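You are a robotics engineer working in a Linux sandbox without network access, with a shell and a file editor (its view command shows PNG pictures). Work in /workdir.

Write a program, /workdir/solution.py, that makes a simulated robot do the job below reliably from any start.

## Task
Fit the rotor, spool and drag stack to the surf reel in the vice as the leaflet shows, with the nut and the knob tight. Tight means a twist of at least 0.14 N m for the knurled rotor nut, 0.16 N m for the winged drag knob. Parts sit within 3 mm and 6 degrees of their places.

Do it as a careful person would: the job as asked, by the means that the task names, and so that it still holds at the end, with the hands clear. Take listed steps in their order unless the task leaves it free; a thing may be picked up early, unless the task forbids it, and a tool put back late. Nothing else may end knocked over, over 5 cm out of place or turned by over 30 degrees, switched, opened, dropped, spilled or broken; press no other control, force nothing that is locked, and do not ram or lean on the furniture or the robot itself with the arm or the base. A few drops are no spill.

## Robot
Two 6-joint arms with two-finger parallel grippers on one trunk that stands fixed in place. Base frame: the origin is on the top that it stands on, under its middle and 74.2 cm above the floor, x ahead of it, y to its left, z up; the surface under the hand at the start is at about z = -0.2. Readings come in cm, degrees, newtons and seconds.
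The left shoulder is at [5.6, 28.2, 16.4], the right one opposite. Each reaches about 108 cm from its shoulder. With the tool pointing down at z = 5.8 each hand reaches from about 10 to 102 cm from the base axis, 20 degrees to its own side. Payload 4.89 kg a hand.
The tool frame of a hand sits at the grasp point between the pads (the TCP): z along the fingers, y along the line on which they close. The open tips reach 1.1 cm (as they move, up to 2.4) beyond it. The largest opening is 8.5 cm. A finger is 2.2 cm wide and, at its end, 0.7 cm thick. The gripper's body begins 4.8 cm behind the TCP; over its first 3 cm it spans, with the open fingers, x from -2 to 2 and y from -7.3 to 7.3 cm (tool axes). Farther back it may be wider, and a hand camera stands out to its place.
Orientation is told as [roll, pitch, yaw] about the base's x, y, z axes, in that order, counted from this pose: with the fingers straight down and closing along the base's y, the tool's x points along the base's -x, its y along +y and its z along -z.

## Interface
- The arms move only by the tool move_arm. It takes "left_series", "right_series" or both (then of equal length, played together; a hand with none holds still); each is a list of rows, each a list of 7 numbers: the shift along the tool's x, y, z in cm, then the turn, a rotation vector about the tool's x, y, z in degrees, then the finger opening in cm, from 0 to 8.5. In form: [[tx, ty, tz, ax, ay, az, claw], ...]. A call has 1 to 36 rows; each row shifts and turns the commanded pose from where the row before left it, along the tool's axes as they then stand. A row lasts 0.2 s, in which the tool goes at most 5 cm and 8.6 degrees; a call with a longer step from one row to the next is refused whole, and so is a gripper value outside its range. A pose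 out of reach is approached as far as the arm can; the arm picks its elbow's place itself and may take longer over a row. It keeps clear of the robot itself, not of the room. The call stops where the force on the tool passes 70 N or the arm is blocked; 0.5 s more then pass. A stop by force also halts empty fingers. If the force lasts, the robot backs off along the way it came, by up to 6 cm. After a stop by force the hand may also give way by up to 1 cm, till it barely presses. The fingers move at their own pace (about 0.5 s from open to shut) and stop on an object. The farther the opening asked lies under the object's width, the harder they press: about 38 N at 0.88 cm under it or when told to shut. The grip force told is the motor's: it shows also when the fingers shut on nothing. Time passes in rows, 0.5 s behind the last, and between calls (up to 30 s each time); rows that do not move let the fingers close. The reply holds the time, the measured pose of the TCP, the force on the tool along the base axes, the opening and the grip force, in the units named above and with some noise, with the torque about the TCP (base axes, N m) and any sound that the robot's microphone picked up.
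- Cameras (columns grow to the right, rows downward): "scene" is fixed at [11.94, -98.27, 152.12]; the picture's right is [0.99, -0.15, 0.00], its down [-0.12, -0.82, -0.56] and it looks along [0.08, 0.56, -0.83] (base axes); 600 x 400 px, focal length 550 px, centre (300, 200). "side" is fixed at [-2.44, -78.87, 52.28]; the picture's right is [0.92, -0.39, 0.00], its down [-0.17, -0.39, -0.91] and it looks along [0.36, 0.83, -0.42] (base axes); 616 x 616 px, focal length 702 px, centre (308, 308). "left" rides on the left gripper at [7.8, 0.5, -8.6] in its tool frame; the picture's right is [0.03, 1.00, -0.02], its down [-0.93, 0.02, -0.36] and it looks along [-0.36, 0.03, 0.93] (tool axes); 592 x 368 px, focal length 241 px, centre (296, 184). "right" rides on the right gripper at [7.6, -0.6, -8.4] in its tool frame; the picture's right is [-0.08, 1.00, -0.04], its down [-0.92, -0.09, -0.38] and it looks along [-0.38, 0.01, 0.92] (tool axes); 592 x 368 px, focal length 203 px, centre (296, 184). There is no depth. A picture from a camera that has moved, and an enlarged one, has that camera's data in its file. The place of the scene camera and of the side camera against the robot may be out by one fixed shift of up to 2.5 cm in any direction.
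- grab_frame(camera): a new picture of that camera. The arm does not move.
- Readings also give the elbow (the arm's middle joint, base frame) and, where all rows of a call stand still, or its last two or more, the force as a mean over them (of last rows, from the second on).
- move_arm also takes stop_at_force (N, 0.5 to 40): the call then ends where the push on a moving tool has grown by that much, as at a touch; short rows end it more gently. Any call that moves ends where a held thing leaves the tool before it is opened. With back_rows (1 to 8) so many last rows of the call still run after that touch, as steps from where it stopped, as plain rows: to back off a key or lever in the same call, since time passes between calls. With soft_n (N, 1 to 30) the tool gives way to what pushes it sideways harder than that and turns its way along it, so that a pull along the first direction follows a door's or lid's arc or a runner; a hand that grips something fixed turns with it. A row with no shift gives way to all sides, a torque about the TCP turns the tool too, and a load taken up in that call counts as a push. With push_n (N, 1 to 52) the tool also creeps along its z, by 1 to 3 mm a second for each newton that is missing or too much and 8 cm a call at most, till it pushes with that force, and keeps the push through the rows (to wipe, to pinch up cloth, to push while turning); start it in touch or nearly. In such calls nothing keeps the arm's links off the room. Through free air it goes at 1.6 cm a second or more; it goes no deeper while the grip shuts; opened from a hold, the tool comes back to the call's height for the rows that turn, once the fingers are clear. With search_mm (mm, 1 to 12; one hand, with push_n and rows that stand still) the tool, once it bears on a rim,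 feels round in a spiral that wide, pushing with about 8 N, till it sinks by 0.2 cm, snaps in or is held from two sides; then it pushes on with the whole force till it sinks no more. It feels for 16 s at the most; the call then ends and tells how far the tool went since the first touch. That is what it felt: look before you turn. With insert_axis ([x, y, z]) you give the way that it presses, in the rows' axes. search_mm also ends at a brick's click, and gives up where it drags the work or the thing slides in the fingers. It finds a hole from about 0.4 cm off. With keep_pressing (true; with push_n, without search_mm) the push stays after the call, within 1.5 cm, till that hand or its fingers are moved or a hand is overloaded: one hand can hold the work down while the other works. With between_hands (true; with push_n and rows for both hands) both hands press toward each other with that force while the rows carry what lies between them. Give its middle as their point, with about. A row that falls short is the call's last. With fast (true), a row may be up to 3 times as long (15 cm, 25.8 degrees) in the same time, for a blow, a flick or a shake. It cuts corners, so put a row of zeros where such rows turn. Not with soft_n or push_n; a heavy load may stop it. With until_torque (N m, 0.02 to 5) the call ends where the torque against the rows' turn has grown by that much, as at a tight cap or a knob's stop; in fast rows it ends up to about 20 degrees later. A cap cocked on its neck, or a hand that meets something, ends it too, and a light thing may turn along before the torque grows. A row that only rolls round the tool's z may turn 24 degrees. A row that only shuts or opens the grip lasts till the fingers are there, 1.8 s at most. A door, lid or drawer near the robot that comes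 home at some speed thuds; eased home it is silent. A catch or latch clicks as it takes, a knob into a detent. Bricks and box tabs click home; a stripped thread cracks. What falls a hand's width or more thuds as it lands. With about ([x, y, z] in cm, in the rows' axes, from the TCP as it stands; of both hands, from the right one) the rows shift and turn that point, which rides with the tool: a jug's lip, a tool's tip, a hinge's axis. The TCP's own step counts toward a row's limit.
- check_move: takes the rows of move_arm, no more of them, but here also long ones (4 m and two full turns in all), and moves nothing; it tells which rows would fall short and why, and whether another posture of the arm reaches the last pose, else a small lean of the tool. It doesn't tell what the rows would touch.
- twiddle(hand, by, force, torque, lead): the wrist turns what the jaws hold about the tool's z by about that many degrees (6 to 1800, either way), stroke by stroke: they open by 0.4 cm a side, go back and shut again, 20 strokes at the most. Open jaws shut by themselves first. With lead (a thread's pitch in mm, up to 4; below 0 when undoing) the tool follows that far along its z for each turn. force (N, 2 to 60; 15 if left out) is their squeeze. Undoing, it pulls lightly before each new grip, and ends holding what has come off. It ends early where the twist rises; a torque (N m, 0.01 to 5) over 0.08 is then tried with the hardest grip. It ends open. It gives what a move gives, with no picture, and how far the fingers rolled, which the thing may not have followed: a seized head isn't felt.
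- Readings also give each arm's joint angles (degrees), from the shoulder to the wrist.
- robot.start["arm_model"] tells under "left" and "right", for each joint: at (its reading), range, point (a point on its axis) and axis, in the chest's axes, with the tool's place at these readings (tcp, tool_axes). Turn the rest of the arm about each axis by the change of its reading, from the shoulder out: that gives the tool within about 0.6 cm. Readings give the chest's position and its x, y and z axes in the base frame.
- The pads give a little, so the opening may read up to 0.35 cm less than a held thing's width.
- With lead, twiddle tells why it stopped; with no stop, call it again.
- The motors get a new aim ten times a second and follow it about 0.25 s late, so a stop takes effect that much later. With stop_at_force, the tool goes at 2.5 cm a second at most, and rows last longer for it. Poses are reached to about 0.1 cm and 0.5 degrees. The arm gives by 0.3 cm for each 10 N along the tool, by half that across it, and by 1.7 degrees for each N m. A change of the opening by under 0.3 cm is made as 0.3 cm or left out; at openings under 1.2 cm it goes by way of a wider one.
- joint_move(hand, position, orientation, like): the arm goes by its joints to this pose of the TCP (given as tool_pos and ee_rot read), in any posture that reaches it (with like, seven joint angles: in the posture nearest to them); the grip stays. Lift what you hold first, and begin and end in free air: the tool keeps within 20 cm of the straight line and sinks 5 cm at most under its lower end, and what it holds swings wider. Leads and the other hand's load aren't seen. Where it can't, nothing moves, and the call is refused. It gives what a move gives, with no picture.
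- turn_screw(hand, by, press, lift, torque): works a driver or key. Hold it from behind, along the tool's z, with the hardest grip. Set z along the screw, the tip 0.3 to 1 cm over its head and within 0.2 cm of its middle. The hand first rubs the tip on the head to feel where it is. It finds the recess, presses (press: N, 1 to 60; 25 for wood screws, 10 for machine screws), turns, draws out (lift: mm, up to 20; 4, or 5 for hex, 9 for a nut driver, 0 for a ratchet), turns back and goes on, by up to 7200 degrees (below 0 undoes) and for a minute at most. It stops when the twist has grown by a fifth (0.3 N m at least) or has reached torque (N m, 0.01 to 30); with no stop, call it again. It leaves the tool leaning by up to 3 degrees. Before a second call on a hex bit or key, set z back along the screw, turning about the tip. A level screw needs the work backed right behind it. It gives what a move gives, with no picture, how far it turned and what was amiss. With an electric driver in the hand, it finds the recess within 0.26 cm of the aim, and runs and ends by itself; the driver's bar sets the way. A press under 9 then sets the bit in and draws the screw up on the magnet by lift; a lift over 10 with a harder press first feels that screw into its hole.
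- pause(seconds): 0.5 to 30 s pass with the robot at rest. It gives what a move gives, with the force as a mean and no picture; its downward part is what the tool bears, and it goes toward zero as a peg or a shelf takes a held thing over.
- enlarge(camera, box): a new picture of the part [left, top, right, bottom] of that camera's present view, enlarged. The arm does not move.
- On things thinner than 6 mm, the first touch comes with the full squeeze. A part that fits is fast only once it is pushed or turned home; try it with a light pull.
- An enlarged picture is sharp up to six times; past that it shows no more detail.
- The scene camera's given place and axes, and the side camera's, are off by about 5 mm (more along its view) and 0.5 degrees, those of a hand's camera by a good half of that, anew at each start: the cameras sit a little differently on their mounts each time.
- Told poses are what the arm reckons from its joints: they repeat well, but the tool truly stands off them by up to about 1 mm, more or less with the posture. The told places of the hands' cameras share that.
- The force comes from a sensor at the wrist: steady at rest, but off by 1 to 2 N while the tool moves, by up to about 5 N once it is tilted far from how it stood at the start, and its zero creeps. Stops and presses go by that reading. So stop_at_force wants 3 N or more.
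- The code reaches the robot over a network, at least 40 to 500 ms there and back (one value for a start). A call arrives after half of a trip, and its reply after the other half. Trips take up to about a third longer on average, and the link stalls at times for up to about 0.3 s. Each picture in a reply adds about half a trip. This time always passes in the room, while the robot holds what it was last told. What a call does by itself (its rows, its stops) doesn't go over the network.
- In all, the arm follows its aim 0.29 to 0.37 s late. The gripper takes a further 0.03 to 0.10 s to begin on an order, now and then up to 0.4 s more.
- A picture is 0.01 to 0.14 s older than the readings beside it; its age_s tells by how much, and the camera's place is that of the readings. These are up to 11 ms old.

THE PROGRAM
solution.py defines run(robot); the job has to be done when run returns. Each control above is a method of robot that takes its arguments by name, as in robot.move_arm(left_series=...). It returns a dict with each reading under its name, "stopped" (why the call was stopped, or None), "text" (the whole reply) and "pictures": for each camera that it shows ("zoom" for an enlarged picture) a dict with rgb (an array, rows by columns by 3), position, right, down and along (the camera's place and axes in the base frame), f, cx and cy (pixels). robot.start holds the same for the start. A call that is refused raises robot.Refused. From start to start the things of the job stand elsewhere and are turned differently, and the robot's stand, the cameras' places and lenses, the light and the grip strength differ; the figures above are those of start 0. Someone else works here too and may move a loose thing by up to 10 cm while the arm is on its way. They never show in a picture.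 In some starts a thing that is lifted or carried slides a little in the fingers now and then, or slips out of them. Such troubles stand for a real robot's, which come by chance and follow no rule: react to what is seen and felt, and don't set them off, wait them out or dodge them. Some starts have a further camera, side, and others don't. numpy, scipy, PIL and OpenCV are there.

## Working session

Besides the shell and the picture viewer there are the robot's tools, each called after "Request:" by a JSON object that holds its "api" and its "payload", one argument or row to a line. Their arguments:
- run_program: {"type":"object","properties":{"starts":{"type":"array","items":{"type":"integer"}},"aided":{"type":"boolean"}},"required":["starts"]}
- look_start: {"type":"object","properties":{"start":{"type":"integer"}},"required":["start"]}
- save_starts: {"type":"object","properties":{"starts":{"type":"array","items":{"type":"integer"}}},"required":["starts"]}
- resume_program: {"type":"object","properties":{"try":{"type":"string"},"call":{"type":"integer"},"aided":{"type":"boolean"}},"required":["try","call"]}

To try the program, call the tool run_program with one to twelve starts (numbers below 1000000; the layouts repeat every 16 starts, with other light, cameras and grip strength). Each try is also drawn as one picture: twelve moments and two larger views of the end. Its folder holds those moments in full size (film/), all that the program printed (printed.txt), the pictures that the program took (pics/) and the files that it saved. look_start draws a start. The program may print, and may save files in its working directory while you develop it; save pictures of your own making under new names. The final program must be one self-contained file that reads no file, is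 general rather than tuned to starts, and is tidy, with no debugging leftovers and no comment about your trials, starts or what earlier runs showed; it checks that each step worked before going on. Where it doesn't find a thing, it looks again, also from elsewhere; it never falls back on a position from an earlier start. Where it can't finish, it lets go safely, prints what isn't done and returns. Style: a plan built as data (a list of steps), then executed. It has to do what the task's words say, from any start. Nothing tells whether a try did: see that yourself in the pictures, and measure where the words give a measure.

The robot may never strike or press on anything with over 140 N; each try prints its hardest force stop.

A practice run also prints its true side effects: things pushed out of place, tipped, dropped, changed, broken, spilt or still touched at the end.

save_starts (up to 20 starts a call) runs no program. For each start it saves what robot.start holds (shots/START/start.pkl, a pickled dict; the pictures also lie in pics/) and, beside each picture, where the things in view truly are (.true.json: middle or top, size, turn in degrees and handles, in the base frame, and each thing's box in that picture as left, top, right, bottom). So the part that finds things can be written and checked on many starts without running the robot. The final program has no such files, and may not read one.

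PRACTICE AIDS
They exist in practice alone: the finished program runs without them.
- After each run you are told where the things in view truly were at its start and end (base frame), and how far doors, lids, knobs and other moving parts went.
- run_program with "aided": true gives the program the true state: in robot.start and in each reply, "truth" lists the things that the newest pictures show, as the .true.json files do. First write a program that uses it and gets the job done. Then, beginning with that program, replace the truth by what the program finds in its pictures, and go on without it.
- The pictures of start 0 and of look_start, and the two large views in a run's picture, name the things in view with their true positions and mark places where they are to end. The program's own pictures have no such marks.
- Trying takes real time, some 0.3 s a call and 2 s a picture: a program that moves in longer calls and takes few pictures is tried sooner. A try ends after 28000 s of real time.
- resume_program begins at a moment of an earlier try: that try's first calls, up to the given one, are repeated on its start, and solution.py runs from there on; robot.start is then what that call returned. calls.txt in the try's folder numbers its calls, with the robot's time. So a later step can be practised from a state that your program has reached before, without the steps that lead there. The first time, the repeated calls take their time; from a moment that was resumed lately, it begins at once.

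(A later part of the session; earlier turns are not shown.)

View /workdir/m.png

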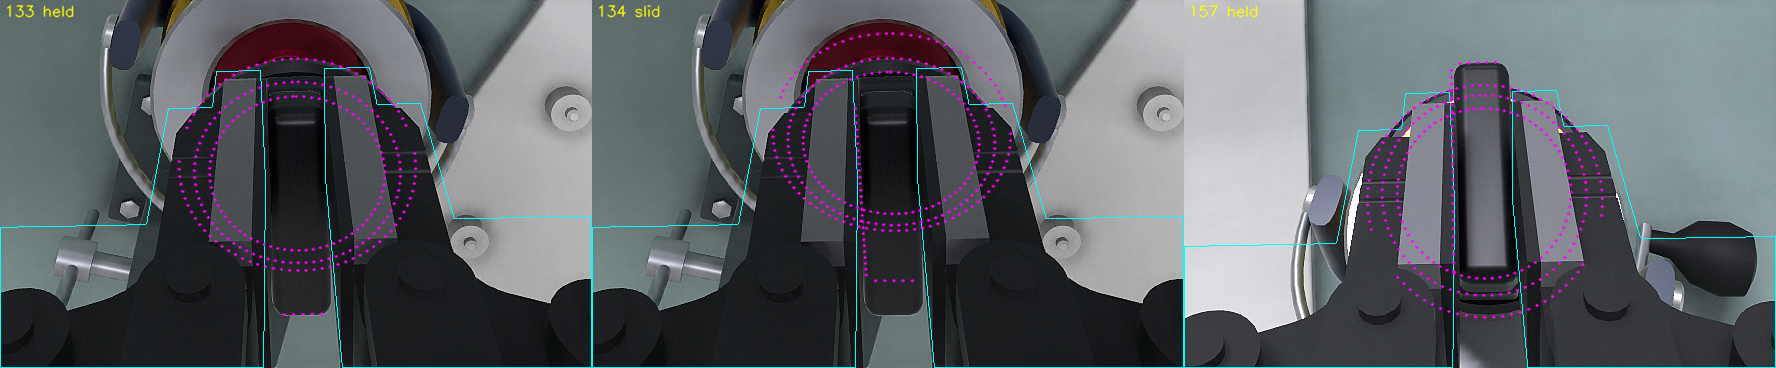

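```bash
cd /workdir && cmp solution.py old/final_066.py && echo same && wc -l src/*.py && cat ed.py && cat build.sh
```

```text
same
   112 src/a_geometry.py
    77 src/b1_shapes.py
   313 src/b2_parts.py
   325 src/c_vision.py
   163 src/d_bench.py
   240 src/e_arm.py
   189 src/f_pilot.py
   722 src/g_job.py
    96 src/h_plan.py
  2237 total
class F:
    def __init__(s,n): import glob; s.n=(glob.glob(f'src/{n}*')+[n])[0]; s.s=open(s.n).read()
    def __enter__(s): return s
    def __exit__(s,*a):
        if a[0] is None: open(s.n,'w').write(s.s)
    def rep(s,old,new):
        assert s.s.count(old)==1,(s.s.count(old),old); s.s=s.s.replace(old,new)
    def cut(s,a,b,new=''):
        i=s.s.index(a); j=s.s.index(b,i) if b else len(s.s); s.s=s.s[:i]+new+s.s[j:]
#!/bin/bash
cd /workdir; cat src/*.py > lib.py; cat lib.py "$@" > solution.py
```

```bash
cd /workdir && cat src/g_job.py
```

```text
# ---------------------------------------------------------------- the work

ATTEMPTS = 14        # how often a part is gone for
HOPELESS = 30.0      # the cost at which a grasp is not worth trying
FINGER_PLAY = 1.0    # by how much the fingers open wider than a part
DEEPEST = -6.95      # how far down the shaft the fingertips get before the palm meets its tip
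TILTS = (-40, -32, -20, -10, 0, 10, 20, 30, 40, 50, 58)
LAYING_TILTS = (-47, 66)
SURVEY_ROUNDS = (((36, 26), (36, 8)), ((36, 40), (36, 32), (36, 17)))   # ahead, to the arm's own side
NEAR_ROUND = ((18, 8), (18, 26))
LEANS = range(0, 18, 2)
GAUGE_VIEWS = ((-90, 14, 8), (-90, -22, 7), (-30, 0, 7), (30, 0, 15), (90, -22, 7), (90, 14, 8))   # yaw, tilt, distance


@dataclass
class Find:
    merit: float
    part: Part
    pose: np.ndarray
    pictures: list


@dataclass
class Grasp:
    cost: float
    arm: Arm
    grip: Grip
    local: np.ndarray   # the tool's pose in the part's frame
    opening: float
    swing: np.ndarray = None   # for a part that has to be laid down again: how the hand turns before that


def righting_swing(part, local, tilt):
    """The turn of the hand that brings a toppled part nearer to upright, or nought if there is none."""
    for swing in (part.swing, -part.swing):
        gain = tilt_of(part.stance) - tilt_of(local @ turn(swing) @ inverse(local) @ part.stance)
        if gain > min(0.9 * norm(swing), 80) and LAYING_TILTS[0] <= tilt + swing[1] <= LAYING_TILTS[1]:
            return swing
    return Y * 0


class Job:
    """The skills from which the steps of the plan are made."""

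    def __init__(self, robot, parts):
        self.bench = Bench(parts, lean_of_stand(robot.start))
        self.pilot = Pilot(robot, self.bench)
        self.tips = {}                          # the reel's frame as each arm has measured it
        self.leans = {}                         # by how much each hand has to lean to have room at the shaft
        self.yaws = dict.fromkeys(parts, 0.0)   # how each fitted part is turned against the reel

    # -------- looking round

    def overfly(self, spots, arms):
        """Takes pictures from above these spots, or from a little farther ahead where an arm has no room."""
        for arm, (x, y) in itertools.product(arms, spots):
            views = (self.pilot.look_down(x + ahead, -y * arm.linkage.inward, [arm]) for ahead in range(0, 9, 2))
            self.bench.pictures += next(filter(None, views), [])

    def survey(self):
        """Finds the reel first. Only when that has told where walls may stand do the elbows go back for nearer views."""
        for spots in SURVEY_ROUNDS:
            self.overfly(spots, self.pilot.arms)
            if len(self.bench.pictures) > 4 and self.bench.find_reel() and self.bench.remoteness(place(self.bench.reel)) < 32:
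                break
        if self.bench.reel is None:
            raise Trouble("the reel is not to be seen")
        self.bench.map_surroundings()
        self.overfly(NEAR_ROUND, self.pilot.arms[::-1])
        while self.fill_in(22):
            self.bench.find_reel()
        self.bench.find_reel()
        self.bench.map_surroundings()

    def outward(self, arm, lean):
        """The turn by which a hand at the shaft leans away from its arm's base."""
        return turn(level(heading(place(self.bench.reel) - arm.linkage.shoulder) + 90) * lean)

    def least_lean(self, arm):
        """Nought, unless the reel stands so near to the arm's base that an upright hand would leave the elbow no room."""
        tip = place(self.bench.reel)
        obstacles, upright = self.pilot.surroundings(arm, tip), hand_down(Z * 2.4, heading(tip - arm.linkage.shoulder))

        def shortfall(lean):
            postures = [arm.linkage.posture(shift(tip + Z * height) @ self.outward(arm, lean) @ upright) for height in (-5, 3)]
            return -min(self.pilot.gaps(arm, posture, hand_boxes(3), obstacles)[2:5].min(initial=0) for posture in postures)
        return min(LEANS, key=shortfall)

    def gauge(self, arm):
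        """Measures the shaft from several sides, and with it how the camera sits on the hand. Tells whether it could."""
        tip, views = place(self.bench.reel), []
        for yaw, tilt, distance in GAUGE_VIEWS:
            view = hand_down(Z * 0, heading(tip - arm.linkage.shoulder) + yaw) @ turn(Y * tilt) @ shift(-Z * distance)
            for tool in (shift(tip) @ self.outward(arm, lean) @ view for lean in LEANS):
                if self.pilot.can_stand(arm, tool) and arm.sees_past_itself(tool, tip - Z * 5):
                    self.pilot.travel(arm, tool)
                    views.append(arm.look_at(tip - Z * 5, 4.6))
                    break
        if len(views) >= 4 and (tip := arm.camera.calibrate(views, tip)) is not None:
            self.tips[arm] = shift(tip)
        self.trace("gauge", SHAFT, self.tips.get(arm), views, x=np.r_[place(arm.camera.correction), rotvec_of(arm.camera.correction)], good=float(arm in self.tips))
        return arm in self.tips

    def measure_reel(self):
        for arm in 2 * sorted(self.pilot.arms, key=lambda arm: self.bother(arm, place(self.bench.reel))):
            if arm not in self.tips and self.gauge(arm):
                self.bench.fix_reel(place(self.tips[arm]))
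                self.bench.map_surroundings()
        if not self.tips:
            raise Trouble("the shaft could not be measured")
        for arm, tip in self.tips.items():
            tip[:3, :3], self.leans[arm] = self.bench.reel[:3, :3], self.least_lean(arm)

    def bother(self, arm, spot):
        """How unhandy it is for an arm to work at this spot."""
        return abs(norm((spot[:2] - arm.linkage.shoulder[:2])) - 45) / 40 + 0.25 * (arm is not self.pilot.arm)

    def arms_for(self, spot):
        return sorted(self.tips or self.pilot.arms, key=lambda arm: self.bother(arm, spot))

    def overlooks(self):
        return carry(self.bench.reel, grid([-14, 2, 16], [-28, -9, 9, 28], [0]).reshape(-1, 3))[:, :2]

    def look_down(self, spot, arms=None):
        pictures = self.pilot.look_down(*spot[:2], arms or self.arms_for(spot))
        for picture in pictures:
            self.bench.note(picture)
        return pictures

    def look_for_changes(self, part, before):
        """Takes a picture of the survey again. Whatever is new in it may be the part."""
        for after in self.look_down(place(before.pose), [arm for arm in self.pilot.arms if arm.camera is before.camera])[1:]:
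            self.bench.add_sightings(part, novelties(before, after, self.bench.height + BOARD))
            self.trace("changes", None, None, [after], n=novelties(before, after, self.bench.height + BOARD).round(1).tolist())

    def peer_at(self, spot):
        """Looks from the side at a place that the reel hides from above."""
        for arm in self.arms_for(spot):
            with contextlib.suppress(Trouble):
                self.bench.note(self.pilot.close_up(arm, spot, 3, []).levelled(spot, 7))
                return

    def fill_in(self, spacing):
        """Looks down on the least well seen place round the reel, if no view so far is this near it. Returns the pictures."""
        distances = self.bench.remoteness(self.overlooks())
        spots = self.overlooks()[np.argsort(-distances)[:np.sum(distances > spacing)]]
        fresh = next(filter(None, (self.pilot.look_down(*spot, self.arms_for(spot)) for spot in spots)), [])
        self.bench.pictures += fresh
        self.bench.map_surroundings()
        return fresh

    def take_stock(self):
        """Picks out the parts in the pictures, and takes more of them while any part is missing."""
        fresh = self.bench.pictures
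        while fresh:
            for picture in fresh:
                self.bench.note(picture)
            fresh = [] if self.bench.all_sighted() else self.fill_in(14)

    # -------- finding a part

    def recognise(self, part, spot, pictures):
        """The part as the pictures show it near this spot, or None."""
        pose, support = hunt(part, spot, 1.2, pictures)
        if support < 0.75:
            pose, support = max((pose, support), hunt(part, spot, 3.2, pictures), key=lambda fit: fit[1])
        colour = np.mean([likeness(part, pose, picture, part.telltales) for picture in pictures])
        if part.on_its_side and part.shape is None:
            pose = min((pose @ part.stance @ turn(Z * roll) @ inverse(part.stance) for roll in range(360)), key=tilt_of)
        self.trace("inspect", part, pose, pictures, support=support, colour=colour, foot=pose[2, 3] - self.bench.height, stance=tilt_of(part.stance))
        rests = -0.4 < pose[2, 3] - self.bench.height < 2.2 and tilt_of(pose) < 50
        if not rests or support < 0.6 + 0.08 * part.toppled or support * colour < part.recognised_at:
            return None
        if part.radius * np.radians(tilt_of(pose)) < 0.2:
            pose = shift(part.middle(pose) - Z * part.height / 2) @ turn(Z * heading(pose[:3, 0]))
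            pose[2, 3] = min(pose[2, 3], self.bench.height + 2 * BOARD)
        return Find(support * colour ** 0.3 - tilt_of(pose) / 500, part, pose, pictures)

    def inspect(self, arms, guises, spot, shunned=()):
        """Looks closely at a spot, with the first of the arms that can. Returns the best find of a part's guises, or None."""
        for arm in arms:
            with contextlib.suppress(Trouble):
                pictures = self.pilot.close_ups(arm, spot + Z * guises[0].height / 2, guises[0].radius, shunned)
                finds = [self.recognise(part, spot, pictures) for part in guises]
                return max(filter(None, finds), key=lambda find: find.merit, default=None)
        return None

    def inspect_again(self, arms, guises, found):
        """Takes a better look at a find. A part on its side is viewed from its ends, which tell which way round it lies."""
        broadside = [(found.pose @ turn(X * slant))[:3, :3] @ -Z for slant in range(-45, 46, 15) if found.part.on_its_side]
        return self.inspect(arms, guises, place(found.pose), broadside)

    def spots_to_try(self, part, last_seen):
        """Where the part may be: first by the pictures at hand, then by new ones, the nearest to its last place first."""
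        yield from self.bench.leads(part, 0.45)[:4]
        for before in sorted(self.bench.pictures[1::2], key=lambda picture: norm(place(picture.pose) - last_seen)):
            self.look_for_changes(part, before)
            yield from self.bench.leads(part, 0.4)[:2]
        for spot in sorted(self.overlooks(), key=lambda spot: norm(spot - last_seen[:2])):
            self.look_down(spot)
            yield from self.bench.leads(part, 0.4)[:2]
        for spot in carry(self.bench.reel, grid([-3, 1, 5], [-3, 3], [-SHAFT_HEIGHT]).reshape(-1, 3)):
            self.peer_at(spot)
            yield from [lead for lead in self.bench.leads(part, 0.2) if norm(lead - spot) < 7][:1]
        yield from self.bench.leads(part, 0.15)[:6]

    def find(self, part, guises, last_seen):
        """The part in one of its guises, or None."""
        tried = []
        for spot in self.spots_to_try(part, last_seen):
            self.bench.forget(spot, max(1.6, 1.2 * part.radius), [part])
            if sum(norm(spot - other) < 1.6 for other in tried) < 2:
                tried.append(spot)
                found = self.inspect(self.arms_for(spot), guises, spot)
                if found and (found.part.toppled or norm((place(found.pose) - spot)[:2]) > 1.2):
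                    found = self.inspect_again(self.arms_for(spot), guises, found)
                if found:
                    return found
        return None

    # -------- taking it

    def clutter(self, part, pose, pictures):
        """Low things next to the part on which a fingertip might land: edges that stand up, or what covers the bench."""
        chart = Chart(place(pose) - part.radius - 2, place(pose) + part.radius + 2, 0.04)
        top = self.bench.ground_under(part, pose) + BOARD
        found = np.ones(chart.shape, bool)
        for picture in pictures:
            flat = picture.from_above(cv2.GaussianBlur(picture.colours, (0, 0), 1), chart, top - 0.1)
            sharp = norm(cv2.Laplacian(cv2.GaussianBlur(np.log(flat + 20), (0, 0), 1), -1)) > 0.025
            sharp, bare = ndimage.binary_dilation(sharp, iterations=2), is_bare(cv2.blur(flat, (5, 5)))
            brink = np.all([ndimage.binary_dilation(ndimage.binary_erosion(side, iterations=12, border_value=1), iterations=26)
                            for side in (bare, ~bare)], axis=0)
            found &= ndimage.binary_erosion(picture.from_above(picture.unhidden, chart, top), iterations=8)
            found &= sharp | ~bare if top < self.bench.height + BOARD + 0.5 else sharp & ~brink
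        places = chart.places(4 * np.argwhere(found[::4, ::4]))
        places = places[norm(places - part.middle(pose)[:2]) > part.radius + 0.4]
        return balls(np.c_[places, np.full(len(places), top)], 0)

    def grasps(self, arm, part, pose, failed):
        """All ways to lay hold of the part, rated without regard to what is round it."""
        floor = self.bench.ground_under(part, pose) + 0.15 - pose[2, 3]
        for grip in part.grips + part.dabs:
            plays = [0] if isinstance(grip, Dab) else [FINGER_PLAY, FINGER_PLAY / 2]
            for yaw, tilt, play in itertools.product(grip.yaws, TILTS, plays):
                if (local := grip.tool(yaw, tilt, floor)) is not None:
                    changes = [inverse(old) @ pose @ local for old in failed]
                    repeats = sum(min(abs(change[1, 1]), change[2, 2]) > 0.85 and norm(place(change)) < 3 for change in changes)
                    effort = norm(rotvec_of(inverse(arm.tool) @ pose @ local)) / 1500
                    cost = grip.demerit + 0.6 * (FINGER_PLAY - play) + effort + 3 * repeats
                    grasp = Grasp(cost + max(tilt / 45, -tilt / 15), arm, grip, local, grip.width + play)
                    upward = (inverse(local) @ part.stance)[:3, 2]
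                    if (upward[0] > 0.1 and upward[2] < 0.05 and play) if part.toppled else abs(tilt) >= self.leans[arm]:
                        yield grasp
                    if part.toppled:
                        swing = righting_swing(part, local, tilt) if play else Y * 0
                        yield replace(grasp, cost=cost + 3 if swing.any() else grasp.cost + 5, swing=swing)

    def best_grasp(self, arm, step, part, pose, clutter, failed):
        obstacles, ground = self.pilot.surroundings(arm, place(pose)), self.bench.ground_under(part, pose)
        best = Grasp(HOPELESS, arm, None, None, 0)
        for grasp in sorted(self.grasps(arm, part, pose, failed), key=lambda grasp: grasp.cost):
            if grasp.cost >= best.cost:
                break
            tool = pose @ grasp.local
            stations = [tool @ shift(-Z * 8)]
            if step.yaw is not None and not part.toppled:
                stations += [self.on_shaft(arm, height, step.yaw) @ grasp.local for height in (3, step.seat)]
< truncated lines 269-433 >
..., 2].min()
        grounded = any(fingertips < bounds_of(shape)[2, 1] + 0.03 for shape in self.bench.fitted)
        return self.foot_height(arm) < (-0.13 if grounded else -0.3)

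    def rise(self, arm):
        arm.glide(self.pilot.standoff(arm, arm.tool, Z, max(self.bench.reel[2, 3] + 6.5 - arm.tool[2, 3], 1)), 2)

    def thread(self, arm, step):
        """Lowers the part in the fingers over the shaft as far as the hand can go, and lets go of it."""
        part, held = arm.load
        if angle_between(-Z, held[:3, 2]) > TILTS[-1] + 1:
            _, yaw, limit = self.sidelong_way(arm, step, inverse(held), arm.opening + FINGER_PLAY)
        else:
            yaws = range(0, 360, 15) if step.yaw is None else [step.yaw]
            yaw, limit = self.roomiest_yaw(arm, yaws, step.seat, inverse(held), arm.opening + FINGER_PLAY), -np.inf
        self.yaws[part] = yaw

        def tool_for(height):
            return self.on_shaft(arm, height, yaw) @ inverse(arm.load[1])

        self.pilot.travel(arm, tool_for(3))
        for _ in range(4):
            for _ in range(4):
                arm.glide(tool_for(1), 1)
                if self.check_load(arm) < 0.2:
                    break
            arm.settle(tool_for(0.5))
            fingertips = carry(inverse(arm.load[1]), Z * finger_reach(arm.opening))[2]
            lowest = max(step.seat - 0.15, DEEPEST - fingertips, limit)
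            hit = arm.feel(tool_for(max(lowest, -0.8)), TOUCH, 0.15)
            self.trace("down", part, None, [], hit=hit, foot=self.foot_height(arm), F=arm.force)
            if not (entered := self.has_entered(arm)):
                arm.bear([arm.tool] * 2, 6, search_mm=3)
                self.trace("searched", part, None, [], foot=self.foot_height(arm), F=arm.force, text=arm.readings["stopped"])
            elif not hit:
                arm.feel(tool_for(lowest), TOUCH, 0.4)
                self.trace("down", part, None, [], foot=self.foot_height(arm), F=arm.force)
            if entered or self.foot_height(arm) < -0.2:
                arm.release(arm.opening + FINGER_PLAY)
                self.rise(arm)
                return
        self.rise(arm)
        raise Trouble(f"the {part.name} does not go over the shaft")

    def press(self, arm, step, force):
        """Presses on a fitted part with the fingertips, astride the shaft. Returns by how much they stop too high."""
        opening, face = step.press.opening, step.press.face
        local = hand_down(Z * finger_reach(opening))
        expected = max(step.seat + face, step.press.deepest)
        yaws = range(0, 360, 30) if len(step.part.yaws) == 1 else self.yaws[step.part] + np.array([90, 270])
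        yaw = self.roomiest_yaw(arm, yaws, expected, local, opening)

        def tool_for(height):
            return self.eased(arm, self.on_shaft(arm, max(height, step.press.deepest), yaw) @ local, opening)

        above = tool_for(max(expected, 0) + 2.5)
        self.pilot.travel(arm, above, opening)
        if not arm.feel(tool_for(expected + 0.5), TOUCH, 0.5) or force > TOUCH:
            arm.feel(tool_for(expected - 0.5), force, 0.12)
        excess = arm.tool[2, 3] - tool_for(expected)[2, 3]
        self.trace("pressed", step.part, None, [], excess=excess, F=arm.force)
        arm.glide(above, 2.5)
        return excess

    def set_down(self, arm, tool):
        """Lowers the part in the fingers towards this pose of the tool until it rests, and lets go without a nudge."""
        self.pilot.travel(arm, self.pilot.standoff(arm, shift(Z) @ tool, -tool[:3, 2], 5))
        if not arm.feel(shift(Z) @ tool, TOUCH, 0.45):
            arm.feel(tool, TOUCH)
        for _ in range(2):
            arm.release(arm.opening + FINGER_PLAY / 2)
        arm.glide(shift(Z * 0.2) @ arm.tool @ shift(-Z * 1.5), 0.5)
        self.back_out(arm)

    def put_back(self, arm, pose, tool):
        """Sets the part in the fingers down where it was taken from."""
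        self.set_down(arm, shift(place(pose) - place(tool @ arm.load[1])) @ tool)

    def turn_over(self, arm, grasp):
        """Lays a toppled part down in the open, as much nearer to upright as the grasp allows. Returns the spot."""
        laid = grasp.local @ turn(grasp.swing)
        bounds = bounds_of(moved(laid @ arm.load[1], arm.load[0].body))
        laid = shift(-np.r_[bounds[:2].mean(1), bounds[2, 0] + 0.1]) @ laid
        obstacles, boxes = self.pilot.surroundings(arm), hand_boxes(grasp.opening + FINGER_PLAY)
        next_hold = hand_down(place(laid), heading((laid @ arm.load[1])[:3, 2]))

        def demerit(spot, room):
            apart = gap_between(moved(shift(spot), balls(Z * 6, 6)), obstacles)
            return norm(spot - place(self.bench.reel)) / 30 + self.bother(arm, spot) - min(room, 7) / 3 - apart / 4

        def cramp(tool):
            return sum(crowding(self.pilot.room(arm, tool @ shift(-Z * off), boxes, obstacles, low=True) - 2) for off in (0, 8))

        spots = sorted(self.bench.open_spots(), key=lambda open_spot: demerit(*open_spot))[:40]
        stands = [(demerit(spot, room), shift(spot) @ turn(Z * yaw)) for spot, room in spots for yaw in range(0, 360, 30)]
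        costs = [cost + cramp(stand @ laid) + min(cramp(stand @ next_hold), 6) + min(cramp(stand @ next_hold @ turn(Y * 50)), 2)
                 for cost, stand in stands]
        if min(costs, default=np.inf) > HOPELESS / 2:
            raise Trouble("there is no open place on the bench")
        stand = stands[np.argmin(costs)][1]
        self.trace("laying", arm.load[0], stand, [], cost=min(costs), cramp=cramp(stand @ laid), at=place(stand))
        self.set_down(arm, stand @ laid)
        return place(stand)

    def sees_seated(self, arm, step):
        """Whether the camera shows the part on its seat, from where the hand is or else from two more sides."""
        part, pictures = step.part, []
        seat = self.on_shaft(arm, step.seat, self.yaws[part])
        while len(pictures) < 3:
            pictures.append(self.pilot.close_up(arm, part.middle(seat), part.radius, pictures) if pictures
                            else arm.look_at(part.middle(seat), part.radius + 1.5))
            pose, support = refine(part, seat, pictures[-1:], near(seat, [0.02] * 3 + [0.5] * 3, seat))
            self.trace("seated", part, pose, pictures[-1:], support=support, colour=likeness(part, pose, pictures[-1]))
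            if support > 0.5 and likeness(part, pose, pictures[-1]) > 0.42:
                return True
        return False

    def is_home(self, arm, step):
        """Whether the part is on its seat. Where the fingertips reach it, they press it home and feel its height."""
        within_reach = step.seat + step.press.face > step.press.deepest
        if not within_reach and self.sees_seated(arm, step):
            return True
        for force in (10, 20, 35):
            excess = self.press(arm, step, force)
            if excess < 0.22:
                return (within_reach and excess > -0.25) or self.sees_seated(arm, step)
        raise Trouble(f"the {step.part.name} sticks {excess:.1f} cm above its seat")

    def align(self, arm, step):
        """Turns a fitted part about the shaft until it stands as the leaflet shows. Tells whether it had to."""
        part, seat = step.part, self.on_shaft(arm, step.seat, step.yaw)
        for attempt in range(5):
            pictures = self.pilot.close_ups(arm, part.middle(seat), part.radius)
            pose, _ = refine(part, best_turn(part, seat, range(360), pictures), pictures)
            error = heading((inverse(seat) @ pose)[:3, 0])
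            self.trace("aligned", part, pose, pictures, error=error)
            if abs(error) < 3:
                return attempt > 0
            turns = [seat @ turn(Z * yaw) for yaw in np.linspace(error, 0, int(abs(error) / 3) + 2)]
            hold = min((grip.tool(yaw, 0, 0) for grip in part.grips for yaw in grip.yaws),
                       key=lambda hold: sum(self.awkwardness(arm, stop @ hold, 2) for stop in [*turns[::8], seat]))
            apart = part.grips[0].width + FINGER_PLAY
            first, *onward = (self.eased(arm, stop @ hold, apart) for stop in turns)
            self.pilot.travel(arm, self.pilot.standoff(arm, first, Z, 5), apart)
            if not arm.feel(first, TOUCH, 0.4):
                arm.grip(0)
                arm.play(onward, stop_at_force=12)
                self.trace("turned", part, None, [], F=arm.force, M=arm.moment, w=arm.opening, stopped=arm.readings["stopped"])
                arm.grip(apart)
            self.rise(arm)
        raise Trouble(f"the {part.name} stays turned by {error:.0f} degrees")

    def bring(self, step, found, failed):
        """One try at getting a part that was found onto the shaft. Tells whether it left the fingers near the shaft."""
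        part, pose, grasp, lifted = found.part, found.pose, None, False
        try:
            grasp, pose = self.choose_grasp(step, found, failed)
            failed.append(pose @ grasp.local)
            self.approach(part, pose, grasp)
            if isinstance(grasp.grip, Dab):
                self.bench.expect(step.part, self.drag_clear(grasp.arm, part, pose))
                return False
            self.take(step.part, pose @ part.stance, grasp)
            lifted = True
            self.lift(grasp.arm, pose)
            if grasp.swing is not None:
                self.bench.expect(step.part, self.turn_over(grasp.arm, grasp))
                return False
            self.thread(grasp.arm, step)
            return True
        except Lost as loss:
            print(f"Looking again: {loss}.")
            if lifted:
                failed.pop()
        except Trouble as trouble:
            print(f"Trying again: {trouble}.")
            if lifted and grasp.arm.load:
                self.put_back(grasp.arm, pose @ part.stance, pose @ grasp.local)
                lifted = False
            if not lifted:
                self.bench.expect(step.part, place(pose))
        return lifted and norm(place(grasp.arm.tool) - place(self.bench.reel)) < 11

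    def fit(self, step):
        part, failed, last_seen = step.part, [], place(self.bench.reel)
        guises, found = [part, *TOPPLED.get(part, [])], self.find(part, [part], last_seen)
        for attempt in range(ATTEMPTS):
            if attempt or not found:
                found = self.find(part, guises, last_seen) or self.find(part, guises, last_seen)
            if not found:
                raise Trouble(f"the {part.name} is nowhere to be seen")
            at_the_shaft = self.bring(step, found, failed)
            arm = self.pilot.arm
            last_seen = carry(arm.tool, Z * 2)
            if at_the_shaft and self.is_home(arm, step):
                if step.yaw is not None:
                    self.align(arm, step)
                self.bench.mount(part, self.on_shaft(arm, step.seat, self.yaws[part]))
                return
            self.look_down(last_seen)
        raise Trouble(f"the {part.name} could not be brought to the shaft")

    # -------- screwing it down

    def wring(self, arm, enough):
        """Grips the part and turns it on in small steps. Returns the greatest twist that it has withstood."""
        arm.rest()
        idle, greatest = arm.moment[2], 0.0
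        arm.grip(0)
        for _ in range(12):
            arm.play([arm.tool @ turn(Z * 3.5)])
            at_once = arm.moment[2]
            arm.rest()
            greatest = max(greatest, (at_once + arm.moment[2]) / 2 - idle)
            self.trace("twist", None, None, [], M=(at_once + arm.moment[2]) / 2 - idle, w=arm.opening)
            if greatest >= enough:
                break
        return greatest

    def screw_down(self, arm, step, height):
        """Screws a part down from this height in half turns, then wrings it until it bears well over the twist asked for.

        Where the readings at rest do not show that twist, a further stroke has to be stopped by it.
        """
        part, grip = step.part, step.part.grips[0]
        apart, twists, resisted = 2 * part.radius + FINGER_PLAY, [], False

        def tool_for(yaw):
            return self.eased(arm, self.on_shaft(arm, height) @ grip.tool(yaw, 0, 0), grip.width)

        def present_yaw():
            return heading(-(inverse(self.tips[arm]) @ arm.tool)[:3, 0])

        tools = [tool_for(self.yaws[part] + yaw) for yaw in grip.yaws]
        tool = min((tool for tool in tools if arm.linkage.posture(tool) is not None),
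                   key=lambda tool: abs(arm.linkage.posture(tool)[5] + 50))
        self.pilot.travel(arm, self.pilot.standoff(arm, tool, Z, 3), apart)
        if arm.feel(tool, TOUCH, 0.5):
            raise Trouble(f"the fingers do not get round the {part.name}")
        for _ in range(30):
            arm.settle(tool)
            if not twists:
                arm.grip(0)
                stroke, limit = 90 - arm.posture[5], 1.16 * step.twist if resisted else 0.12
                resisted = "torque" in (arm.play(arm.roll(stroke), until_torque=limit, push_n=3) or "")
                self.trace("stroke", part, None, [], stopped=bool(resisted), M=arm.moment[2], F=arm.force, w=arm.opening)
                arm.grip(apart)
                height = max(height - THREAD_PITCH * stroke / 360, step.seat)
            if twists or resisted:
                twist = max(self.wring(arm, 1.6 * step.twist), limit)
                arm.grip(apart)
                if twist > step.twist:
                    twists.append(twist)
                if twist >= 1.6 * step.twist or sum(twist > 1.15 * step.twist for twist in twists) == 3:
                    break
            arm.follow(arm.roll(-180 if arm.posture[5] > 30 else 0))
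            tool = tool_for(present_yaw())
        else:
            raise Trouble(f"the {part.name} does not get tight")
        self.yaws[part] = present_yaw()
        self.rise(arm)
        excess = self.press(arm, step, TOUCH)
        if excess > 0.25:
            raise Trouble(f"the {part.name} is fast {excess:.1f} cm above its seat")

    def tighten(self, step):
        """Tightens a part. If it has dragged along the one under it, that is set right and the twist is tried again."""
        for height in (step.seat + THREAD_LENGTH, step.seat):
            self.screw_down(self.pilot.arm, step, height)
            if step.over is None or not self.align(self.pilot.arm, step.over):
                return

    # -------- leaving

    def let_go(self):
        """Frees the working hand wherever it is. What it holds is first lowered until it rests on something."""
        arm = self.pilot.arm
        if arm.load:
            arm.feel(shift(Z * (self.bench.height - arm.tool[2, 3])) @ arm.tool, TOUCH, 0.45)
        arm.release(arm.opening + FINGER_PLAY)
        self.back_out(arm)

    def withdraw(self):
        for arm in self.pilot.arms:
            self.pilot.park(arm)

    def trace(self, *a, **k):
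        pass
```

```bash
cd /workdir && sed -n 268,436p src/g_job.py
```

```text
                stations += [self.on_shaft(arm, height, step.yaw) @ grasp.local for height in (3, step.seat)]
            if any(arm.linkage.posture(station, spare=5) is None for station in stations):
                continue
            swept = hand_boxes(grasp.opening)
            swept[:, 2, 0] -= 8
            lowest = carry(tool, corners_of(swept))[..., 2].min(1) - ground
            room = min(self.pilot.room(arm, tool, swept, obstacles, low=True), lowest[4:].min(),
                       self.pilot.room(arm, stations[0], hand_boxes(grasp.opening), obstacles, low=True))
            in_the_way = np.sum(np.clip(1 - gaps_to_boxes(swept[:2], tool, clutter) / 0.6, 0, 1))
            grasp.cost += crowding(room) + min(in_the_way / 25, 1.5) + 10 * max(0.05 - lowest[:2].min(), 0)
            grasp.cost += sum(self.awkwardness(arm, station, grasp.opening) for station in stations[1:])
            if part.toppled and grasp.swing is None:
                grasp.cost += 2 * self.sidelong_way(arm, step, inverse(part.stance) @ grasp.local, grasp.opening)[0]
            best = min(best, grasp, key=lambda grasp: grasp.cost)
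        return best

    def choose_grasp(self, step, found, failed):
        """The best grasp of either arm. If it is the other arm's, that one takes its own look at the part if it can."""
        part, pose = found.part, found.pose
        clutter = self.clutter(part, pose, found.pictures)
        grasp = min((self.best_grasp(arm, step, part, pose, clutter, failed) for arm in self.tips),
                    key=lambda grasp: grasp.cost + self.bother(grasp.arm, place(pose)))
        if grasp.arm is not self.pilot.arm and (again := self.inspect_again([grasp.arm], [part], found)):
            pose = again.pose
            grasp = self.best_grasp(grasp.arm, step, part, pose, clutter, failed)
        if grasp.cost >= HOPELESS:
            raise Trouble(f"neither hand can get at the {part.name}")
        self.trace("grasp", part, pose, found.pictures, cost=grasp.cost, side=grasp.arm.side, tilt=angle_between(-Z, grasp.local[:3, 2]), swing=grasp.swing, kind=type(grasp.grip).__name__, _clutter=clutter, _local=grasp.local)
        return grasp, pose

    def back_out(self, arm):
        arm.glide(self.pilot.standoff(arm, arm.tool, -arm.tool[:3, 2], 3), 2)

    def approach(self, part, pose, grasp):
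        """Brings the fingers slowly into place, with a last look at the part on the way."""
        arm, tool = grasp.arm, pose @ grasp.local
        hover = tool @ shift(-Z * (part.height - grasp.grip.low + 0.9))
        self.pilot.travel(arm, self.pilot.standoff(arm, hover, -tool[:3, 2], 5), grasp.opening)
        try:
            if arm.feel(hover, TOUCH, 0.45):
                raise Trouble(f"the hand met something on its way to the {part.name}")
            arm.settle(hover)
            picture = arm.look_at(part.middle(pose), 1.15 * part.radius + 0.8)
            picture.mask(self.pilot.surroundings(arm, place(pose)), part.middle(pose))
            _, support = refine(part, pose, [picture], near(pose, [0.04] * 3 + [0.5] * 3, pose))
            self.trace("hover", part, pose, [picture], support=support)
            if support < 0.3 and picture.shows(picture.project(carry(pose @ part.stance, part.edges[0].points))).mean() > 0.2:
                raise Lost(f"the {part.name} has been moved")
            arm.feel(tool, TOUCH, 0.3)
            if norm(place(arm.tool) - place(tool)) > 0.25:
                raise Trouble(f"the fingers met something beside the {part.name}")
        except Trouble:
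            self.back_out(arm)
            raise

    def bear_down(self, arm, force):
        arm.feel(shift(-Z * 0.8) @ arm.tool, TOUCH, 0.1)
        arm.bear([arm.tool] * 6, force)

    def take(self, part, pose, grasp):
        arm, grip = grasp.arm, grasp.grip
        if isinstance(grip, Pinch):
            self.bear_down(arm, 10)
            arm.claw = grip.width - 0.28
            arm.bear([arm.tool] * 3, 10)
        else:
            arm.grip(0)
        self.trace("gripped", part, pose, [], w=arm.opening, F=arm.force)
        if abs(arm.opening - grip.width) > 0.35 or arm.squeeze < 3:
            arm.grip(max(arm.opening + 0.4, grasp.opening))
            self.back_out(arm)
            raise Trouble(f"the fingers did not shut squarely on the {part.name}")
        arm.load = part, inverse(arm.tool) @ pose
        self.bench.forget(part.middle(pose), part.radius + 0.7)

    def lift(self, arm, pose):
        on_a_peg = pose[2, 3] > self.bench.height + 1.6 * BOARD
        arm.glide(shift((1.2 if on_a_peg else 0.4) * pose[:3, 2]) @ arm.tool, 0.4)
        self.back_out(arm)

    def drag_clear(self, arm, part, pose):
        """Drags the part under the fingertips to where there is more room round it. Returns that spot."""
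        obstacles = self.pilot.surroundings(arm, place(pose))
        column = moved(shift(place(pose)), rod(Z * 0.5, Z * 10, 0.5))

        def demerit(way):
            steps = [shift(way * share) for share in (0.25, 0.5, 0.75, 1)]
            scraping = min(min(gap_between(moved(step @ pose, part.body), obstacles),
                               self.pilot.room(arm, step @ arm.tool, arm.boxes(), obstacles, low=True)) for step in steps)
            elbow_room = gap_between(swollen(moved(steps[-1], column), part.radius), obstacles)
            return 10 * max(0.3 - scraping, 0) - elbow_room + 2 * self.bench.covered(place(pose) + way, part.radius)

        way, start = min(4 * level(np.arange(0, 360, 15)), key=demerit), place(arm.tool)
        self.bear_down(arm, 4)
        arm.bear(arm.line(shift(way) @ arm.tool, 0.3), 4, stop_at_force=10)
        self.trace("dragged", part, None, [], way=way, went=place(arm.tool) - start, F=arm.force)
        spot = place(pose) + place(arm.tool) - start
        self.back_out(arm)
        return spot

    def check_load(self, arm):
        """Sees how the part lies in the fingers now. Returns how far it is off from where it was thought to be."""
        part, held = arm.load
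        if min(abs(arm.opening - grip.width) for grip in part.grips) > 0.5:
            raise Lost(f"the {part.name} slipped out of the fingers")
        pose = arm.tool @ held
        picture = arm.look_at(part.middle(pose), 1.15 * part.radius + 0.9)
        pinch = arm.tool @ shift(Z * (finger_reach(arm.opening) - 0.5))
        now, support = refine(part, pose, [picture], near(pose, [0.03, 0.02, 0.02, 1, 1, 1], pinch))
        self.trace("held", part, now, [picture], support=support, colour=likeness(part, now, picture), d=place(inverse(arm.tool) @ now) - place(held), r=rotvec_of(inverse(arm.tool) @ now @ inverse(held)), _expected=pose)
        if support < 0.65:
            guesses = [pinch @ shift(Z * depth) @ turn([roll, pitch, 0]) @ inverse(pinch) @ pose
                       for depth in (-0.3, 0, 0.3, 0.6) for roll in (-3, 0, 3) for pitch in range(-24, 25, 8)]
            slid = locate(part, guesses, within(1.1, 0.1, 0.15, step=0.04) @ pinch[:3, :3].T, [picture],
                          near(pose, [0.2, 0.02, 0.1, 2, 4, 1], pinch))
            now, support = max((now, support), slid, key=lambda fit: fit[1])
            self.trace("slid", part, now, [picture], support=support, colour=likeness(part, now, picture), d=place(inverse(arm.tool) @ now) - place(held), r=rotvec_of(inverse(arm.tool) @ now @ inverse(held)))
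        if support > 0.45:
            arm.load = part, inverse(arm.tool) @ now
        return np.max(norm(moved(arm.load[1], part.body) - moved(held, part.body)))

    # -------- putting it on the shaft

    def on_shaft(self, arm, height, yaw=0.0):
        return self.tips[arm] @ shift(Z * height) @ turn(Z * yaw)

    def eased(self, arm, tool, opening):
        """A pose at the shaft; an upright one is leant about the fingertips as the arm needs it, without lowering them."""
        if angle_between(tool[:3, 2], -Z) > 1:
            return tool
        pivot, pads = shift(carry(tool, Z * finger_reach(opening))), corners_of(finger_boxes(opening)[:2])
        leant = pivot @ self.outward(arm, self.leans[arm]) @ inverse(pivot) @ tool
        return shift(Z * (carry(tool, pads)[..., 2].min() - carry(leant, pads)[..., 2].min())) @ leant

    def awkwardness(self, arm, tool, opening):
        """How cramped a pose at the shaft is, and how far the hand has to turn to take it."""
        obstacles, tool = self.pilot.surroundings(arm, place(self.bench.reel)), self.eased(arm, tool, opening)
        if arm.linkage.posture(tool, spare=5) is None:
            return np.inf
        room = self.pilot.room(arm, tool, hand_boxes(opening), obstacles)
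        return crowding(room) + norm(rotvec_of(inverse(arm.tool) @ tool)) / 1500

    def roomiest_yaw(self, arm, yaws, height, local, opening):
        """The best of these turns about the shaft for a hand that comes down it, posed so, as far as this height."""
        return min(yaws, key=lambda yaw: sum(self.awkwardness(arm, self.on_shaft(arm, stop, yaw) @ local, opening)
                                             for stop in (3, height)))

    def sidelong_way(self, arm, step, local, opening):
        """For a hand that holds a part from the side: how awkward it is at best, at which turn, and how low the foot gets."""
        height = max(step.seat, -1 - carry(local, Z * finger_reach(opening))[2]) + 1.3
        yaw = self.roomiest_yaw(arm, range(0, 360, 10), height, local, opening)

        def awkwardness(foot):
            return self.awkwardness(arm, self.on_shaft(arm, foot, yaw) @ local, opening)

        at_best = awkwardness(height)
        while height > step.seat and awkwardness(height - 0.3) < 3:
            height -= 0.3
        return at_best, yaw, height

    def foot_height(self, arm):
        return (inverse(self.tips[arm]) @ arm.tool @ arm.load[1])[2, 3]

    def has_entered(self, arm):
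        """Whether the shaft is well inside the part's bore, or as far as it gets before the fingertips meet the stack."""
        fingertips = carry(arm.tool, corners_of(finger_boxes(arm.opening)[:2]))[..., 2].min()
        grounded = any(fingertips < bounds_of(shape)[2, 1] + 0.03 for shape in self.bench.fitted)
        return self.foot_height(arm) < (-0.13 if grounded else -0.3)
```

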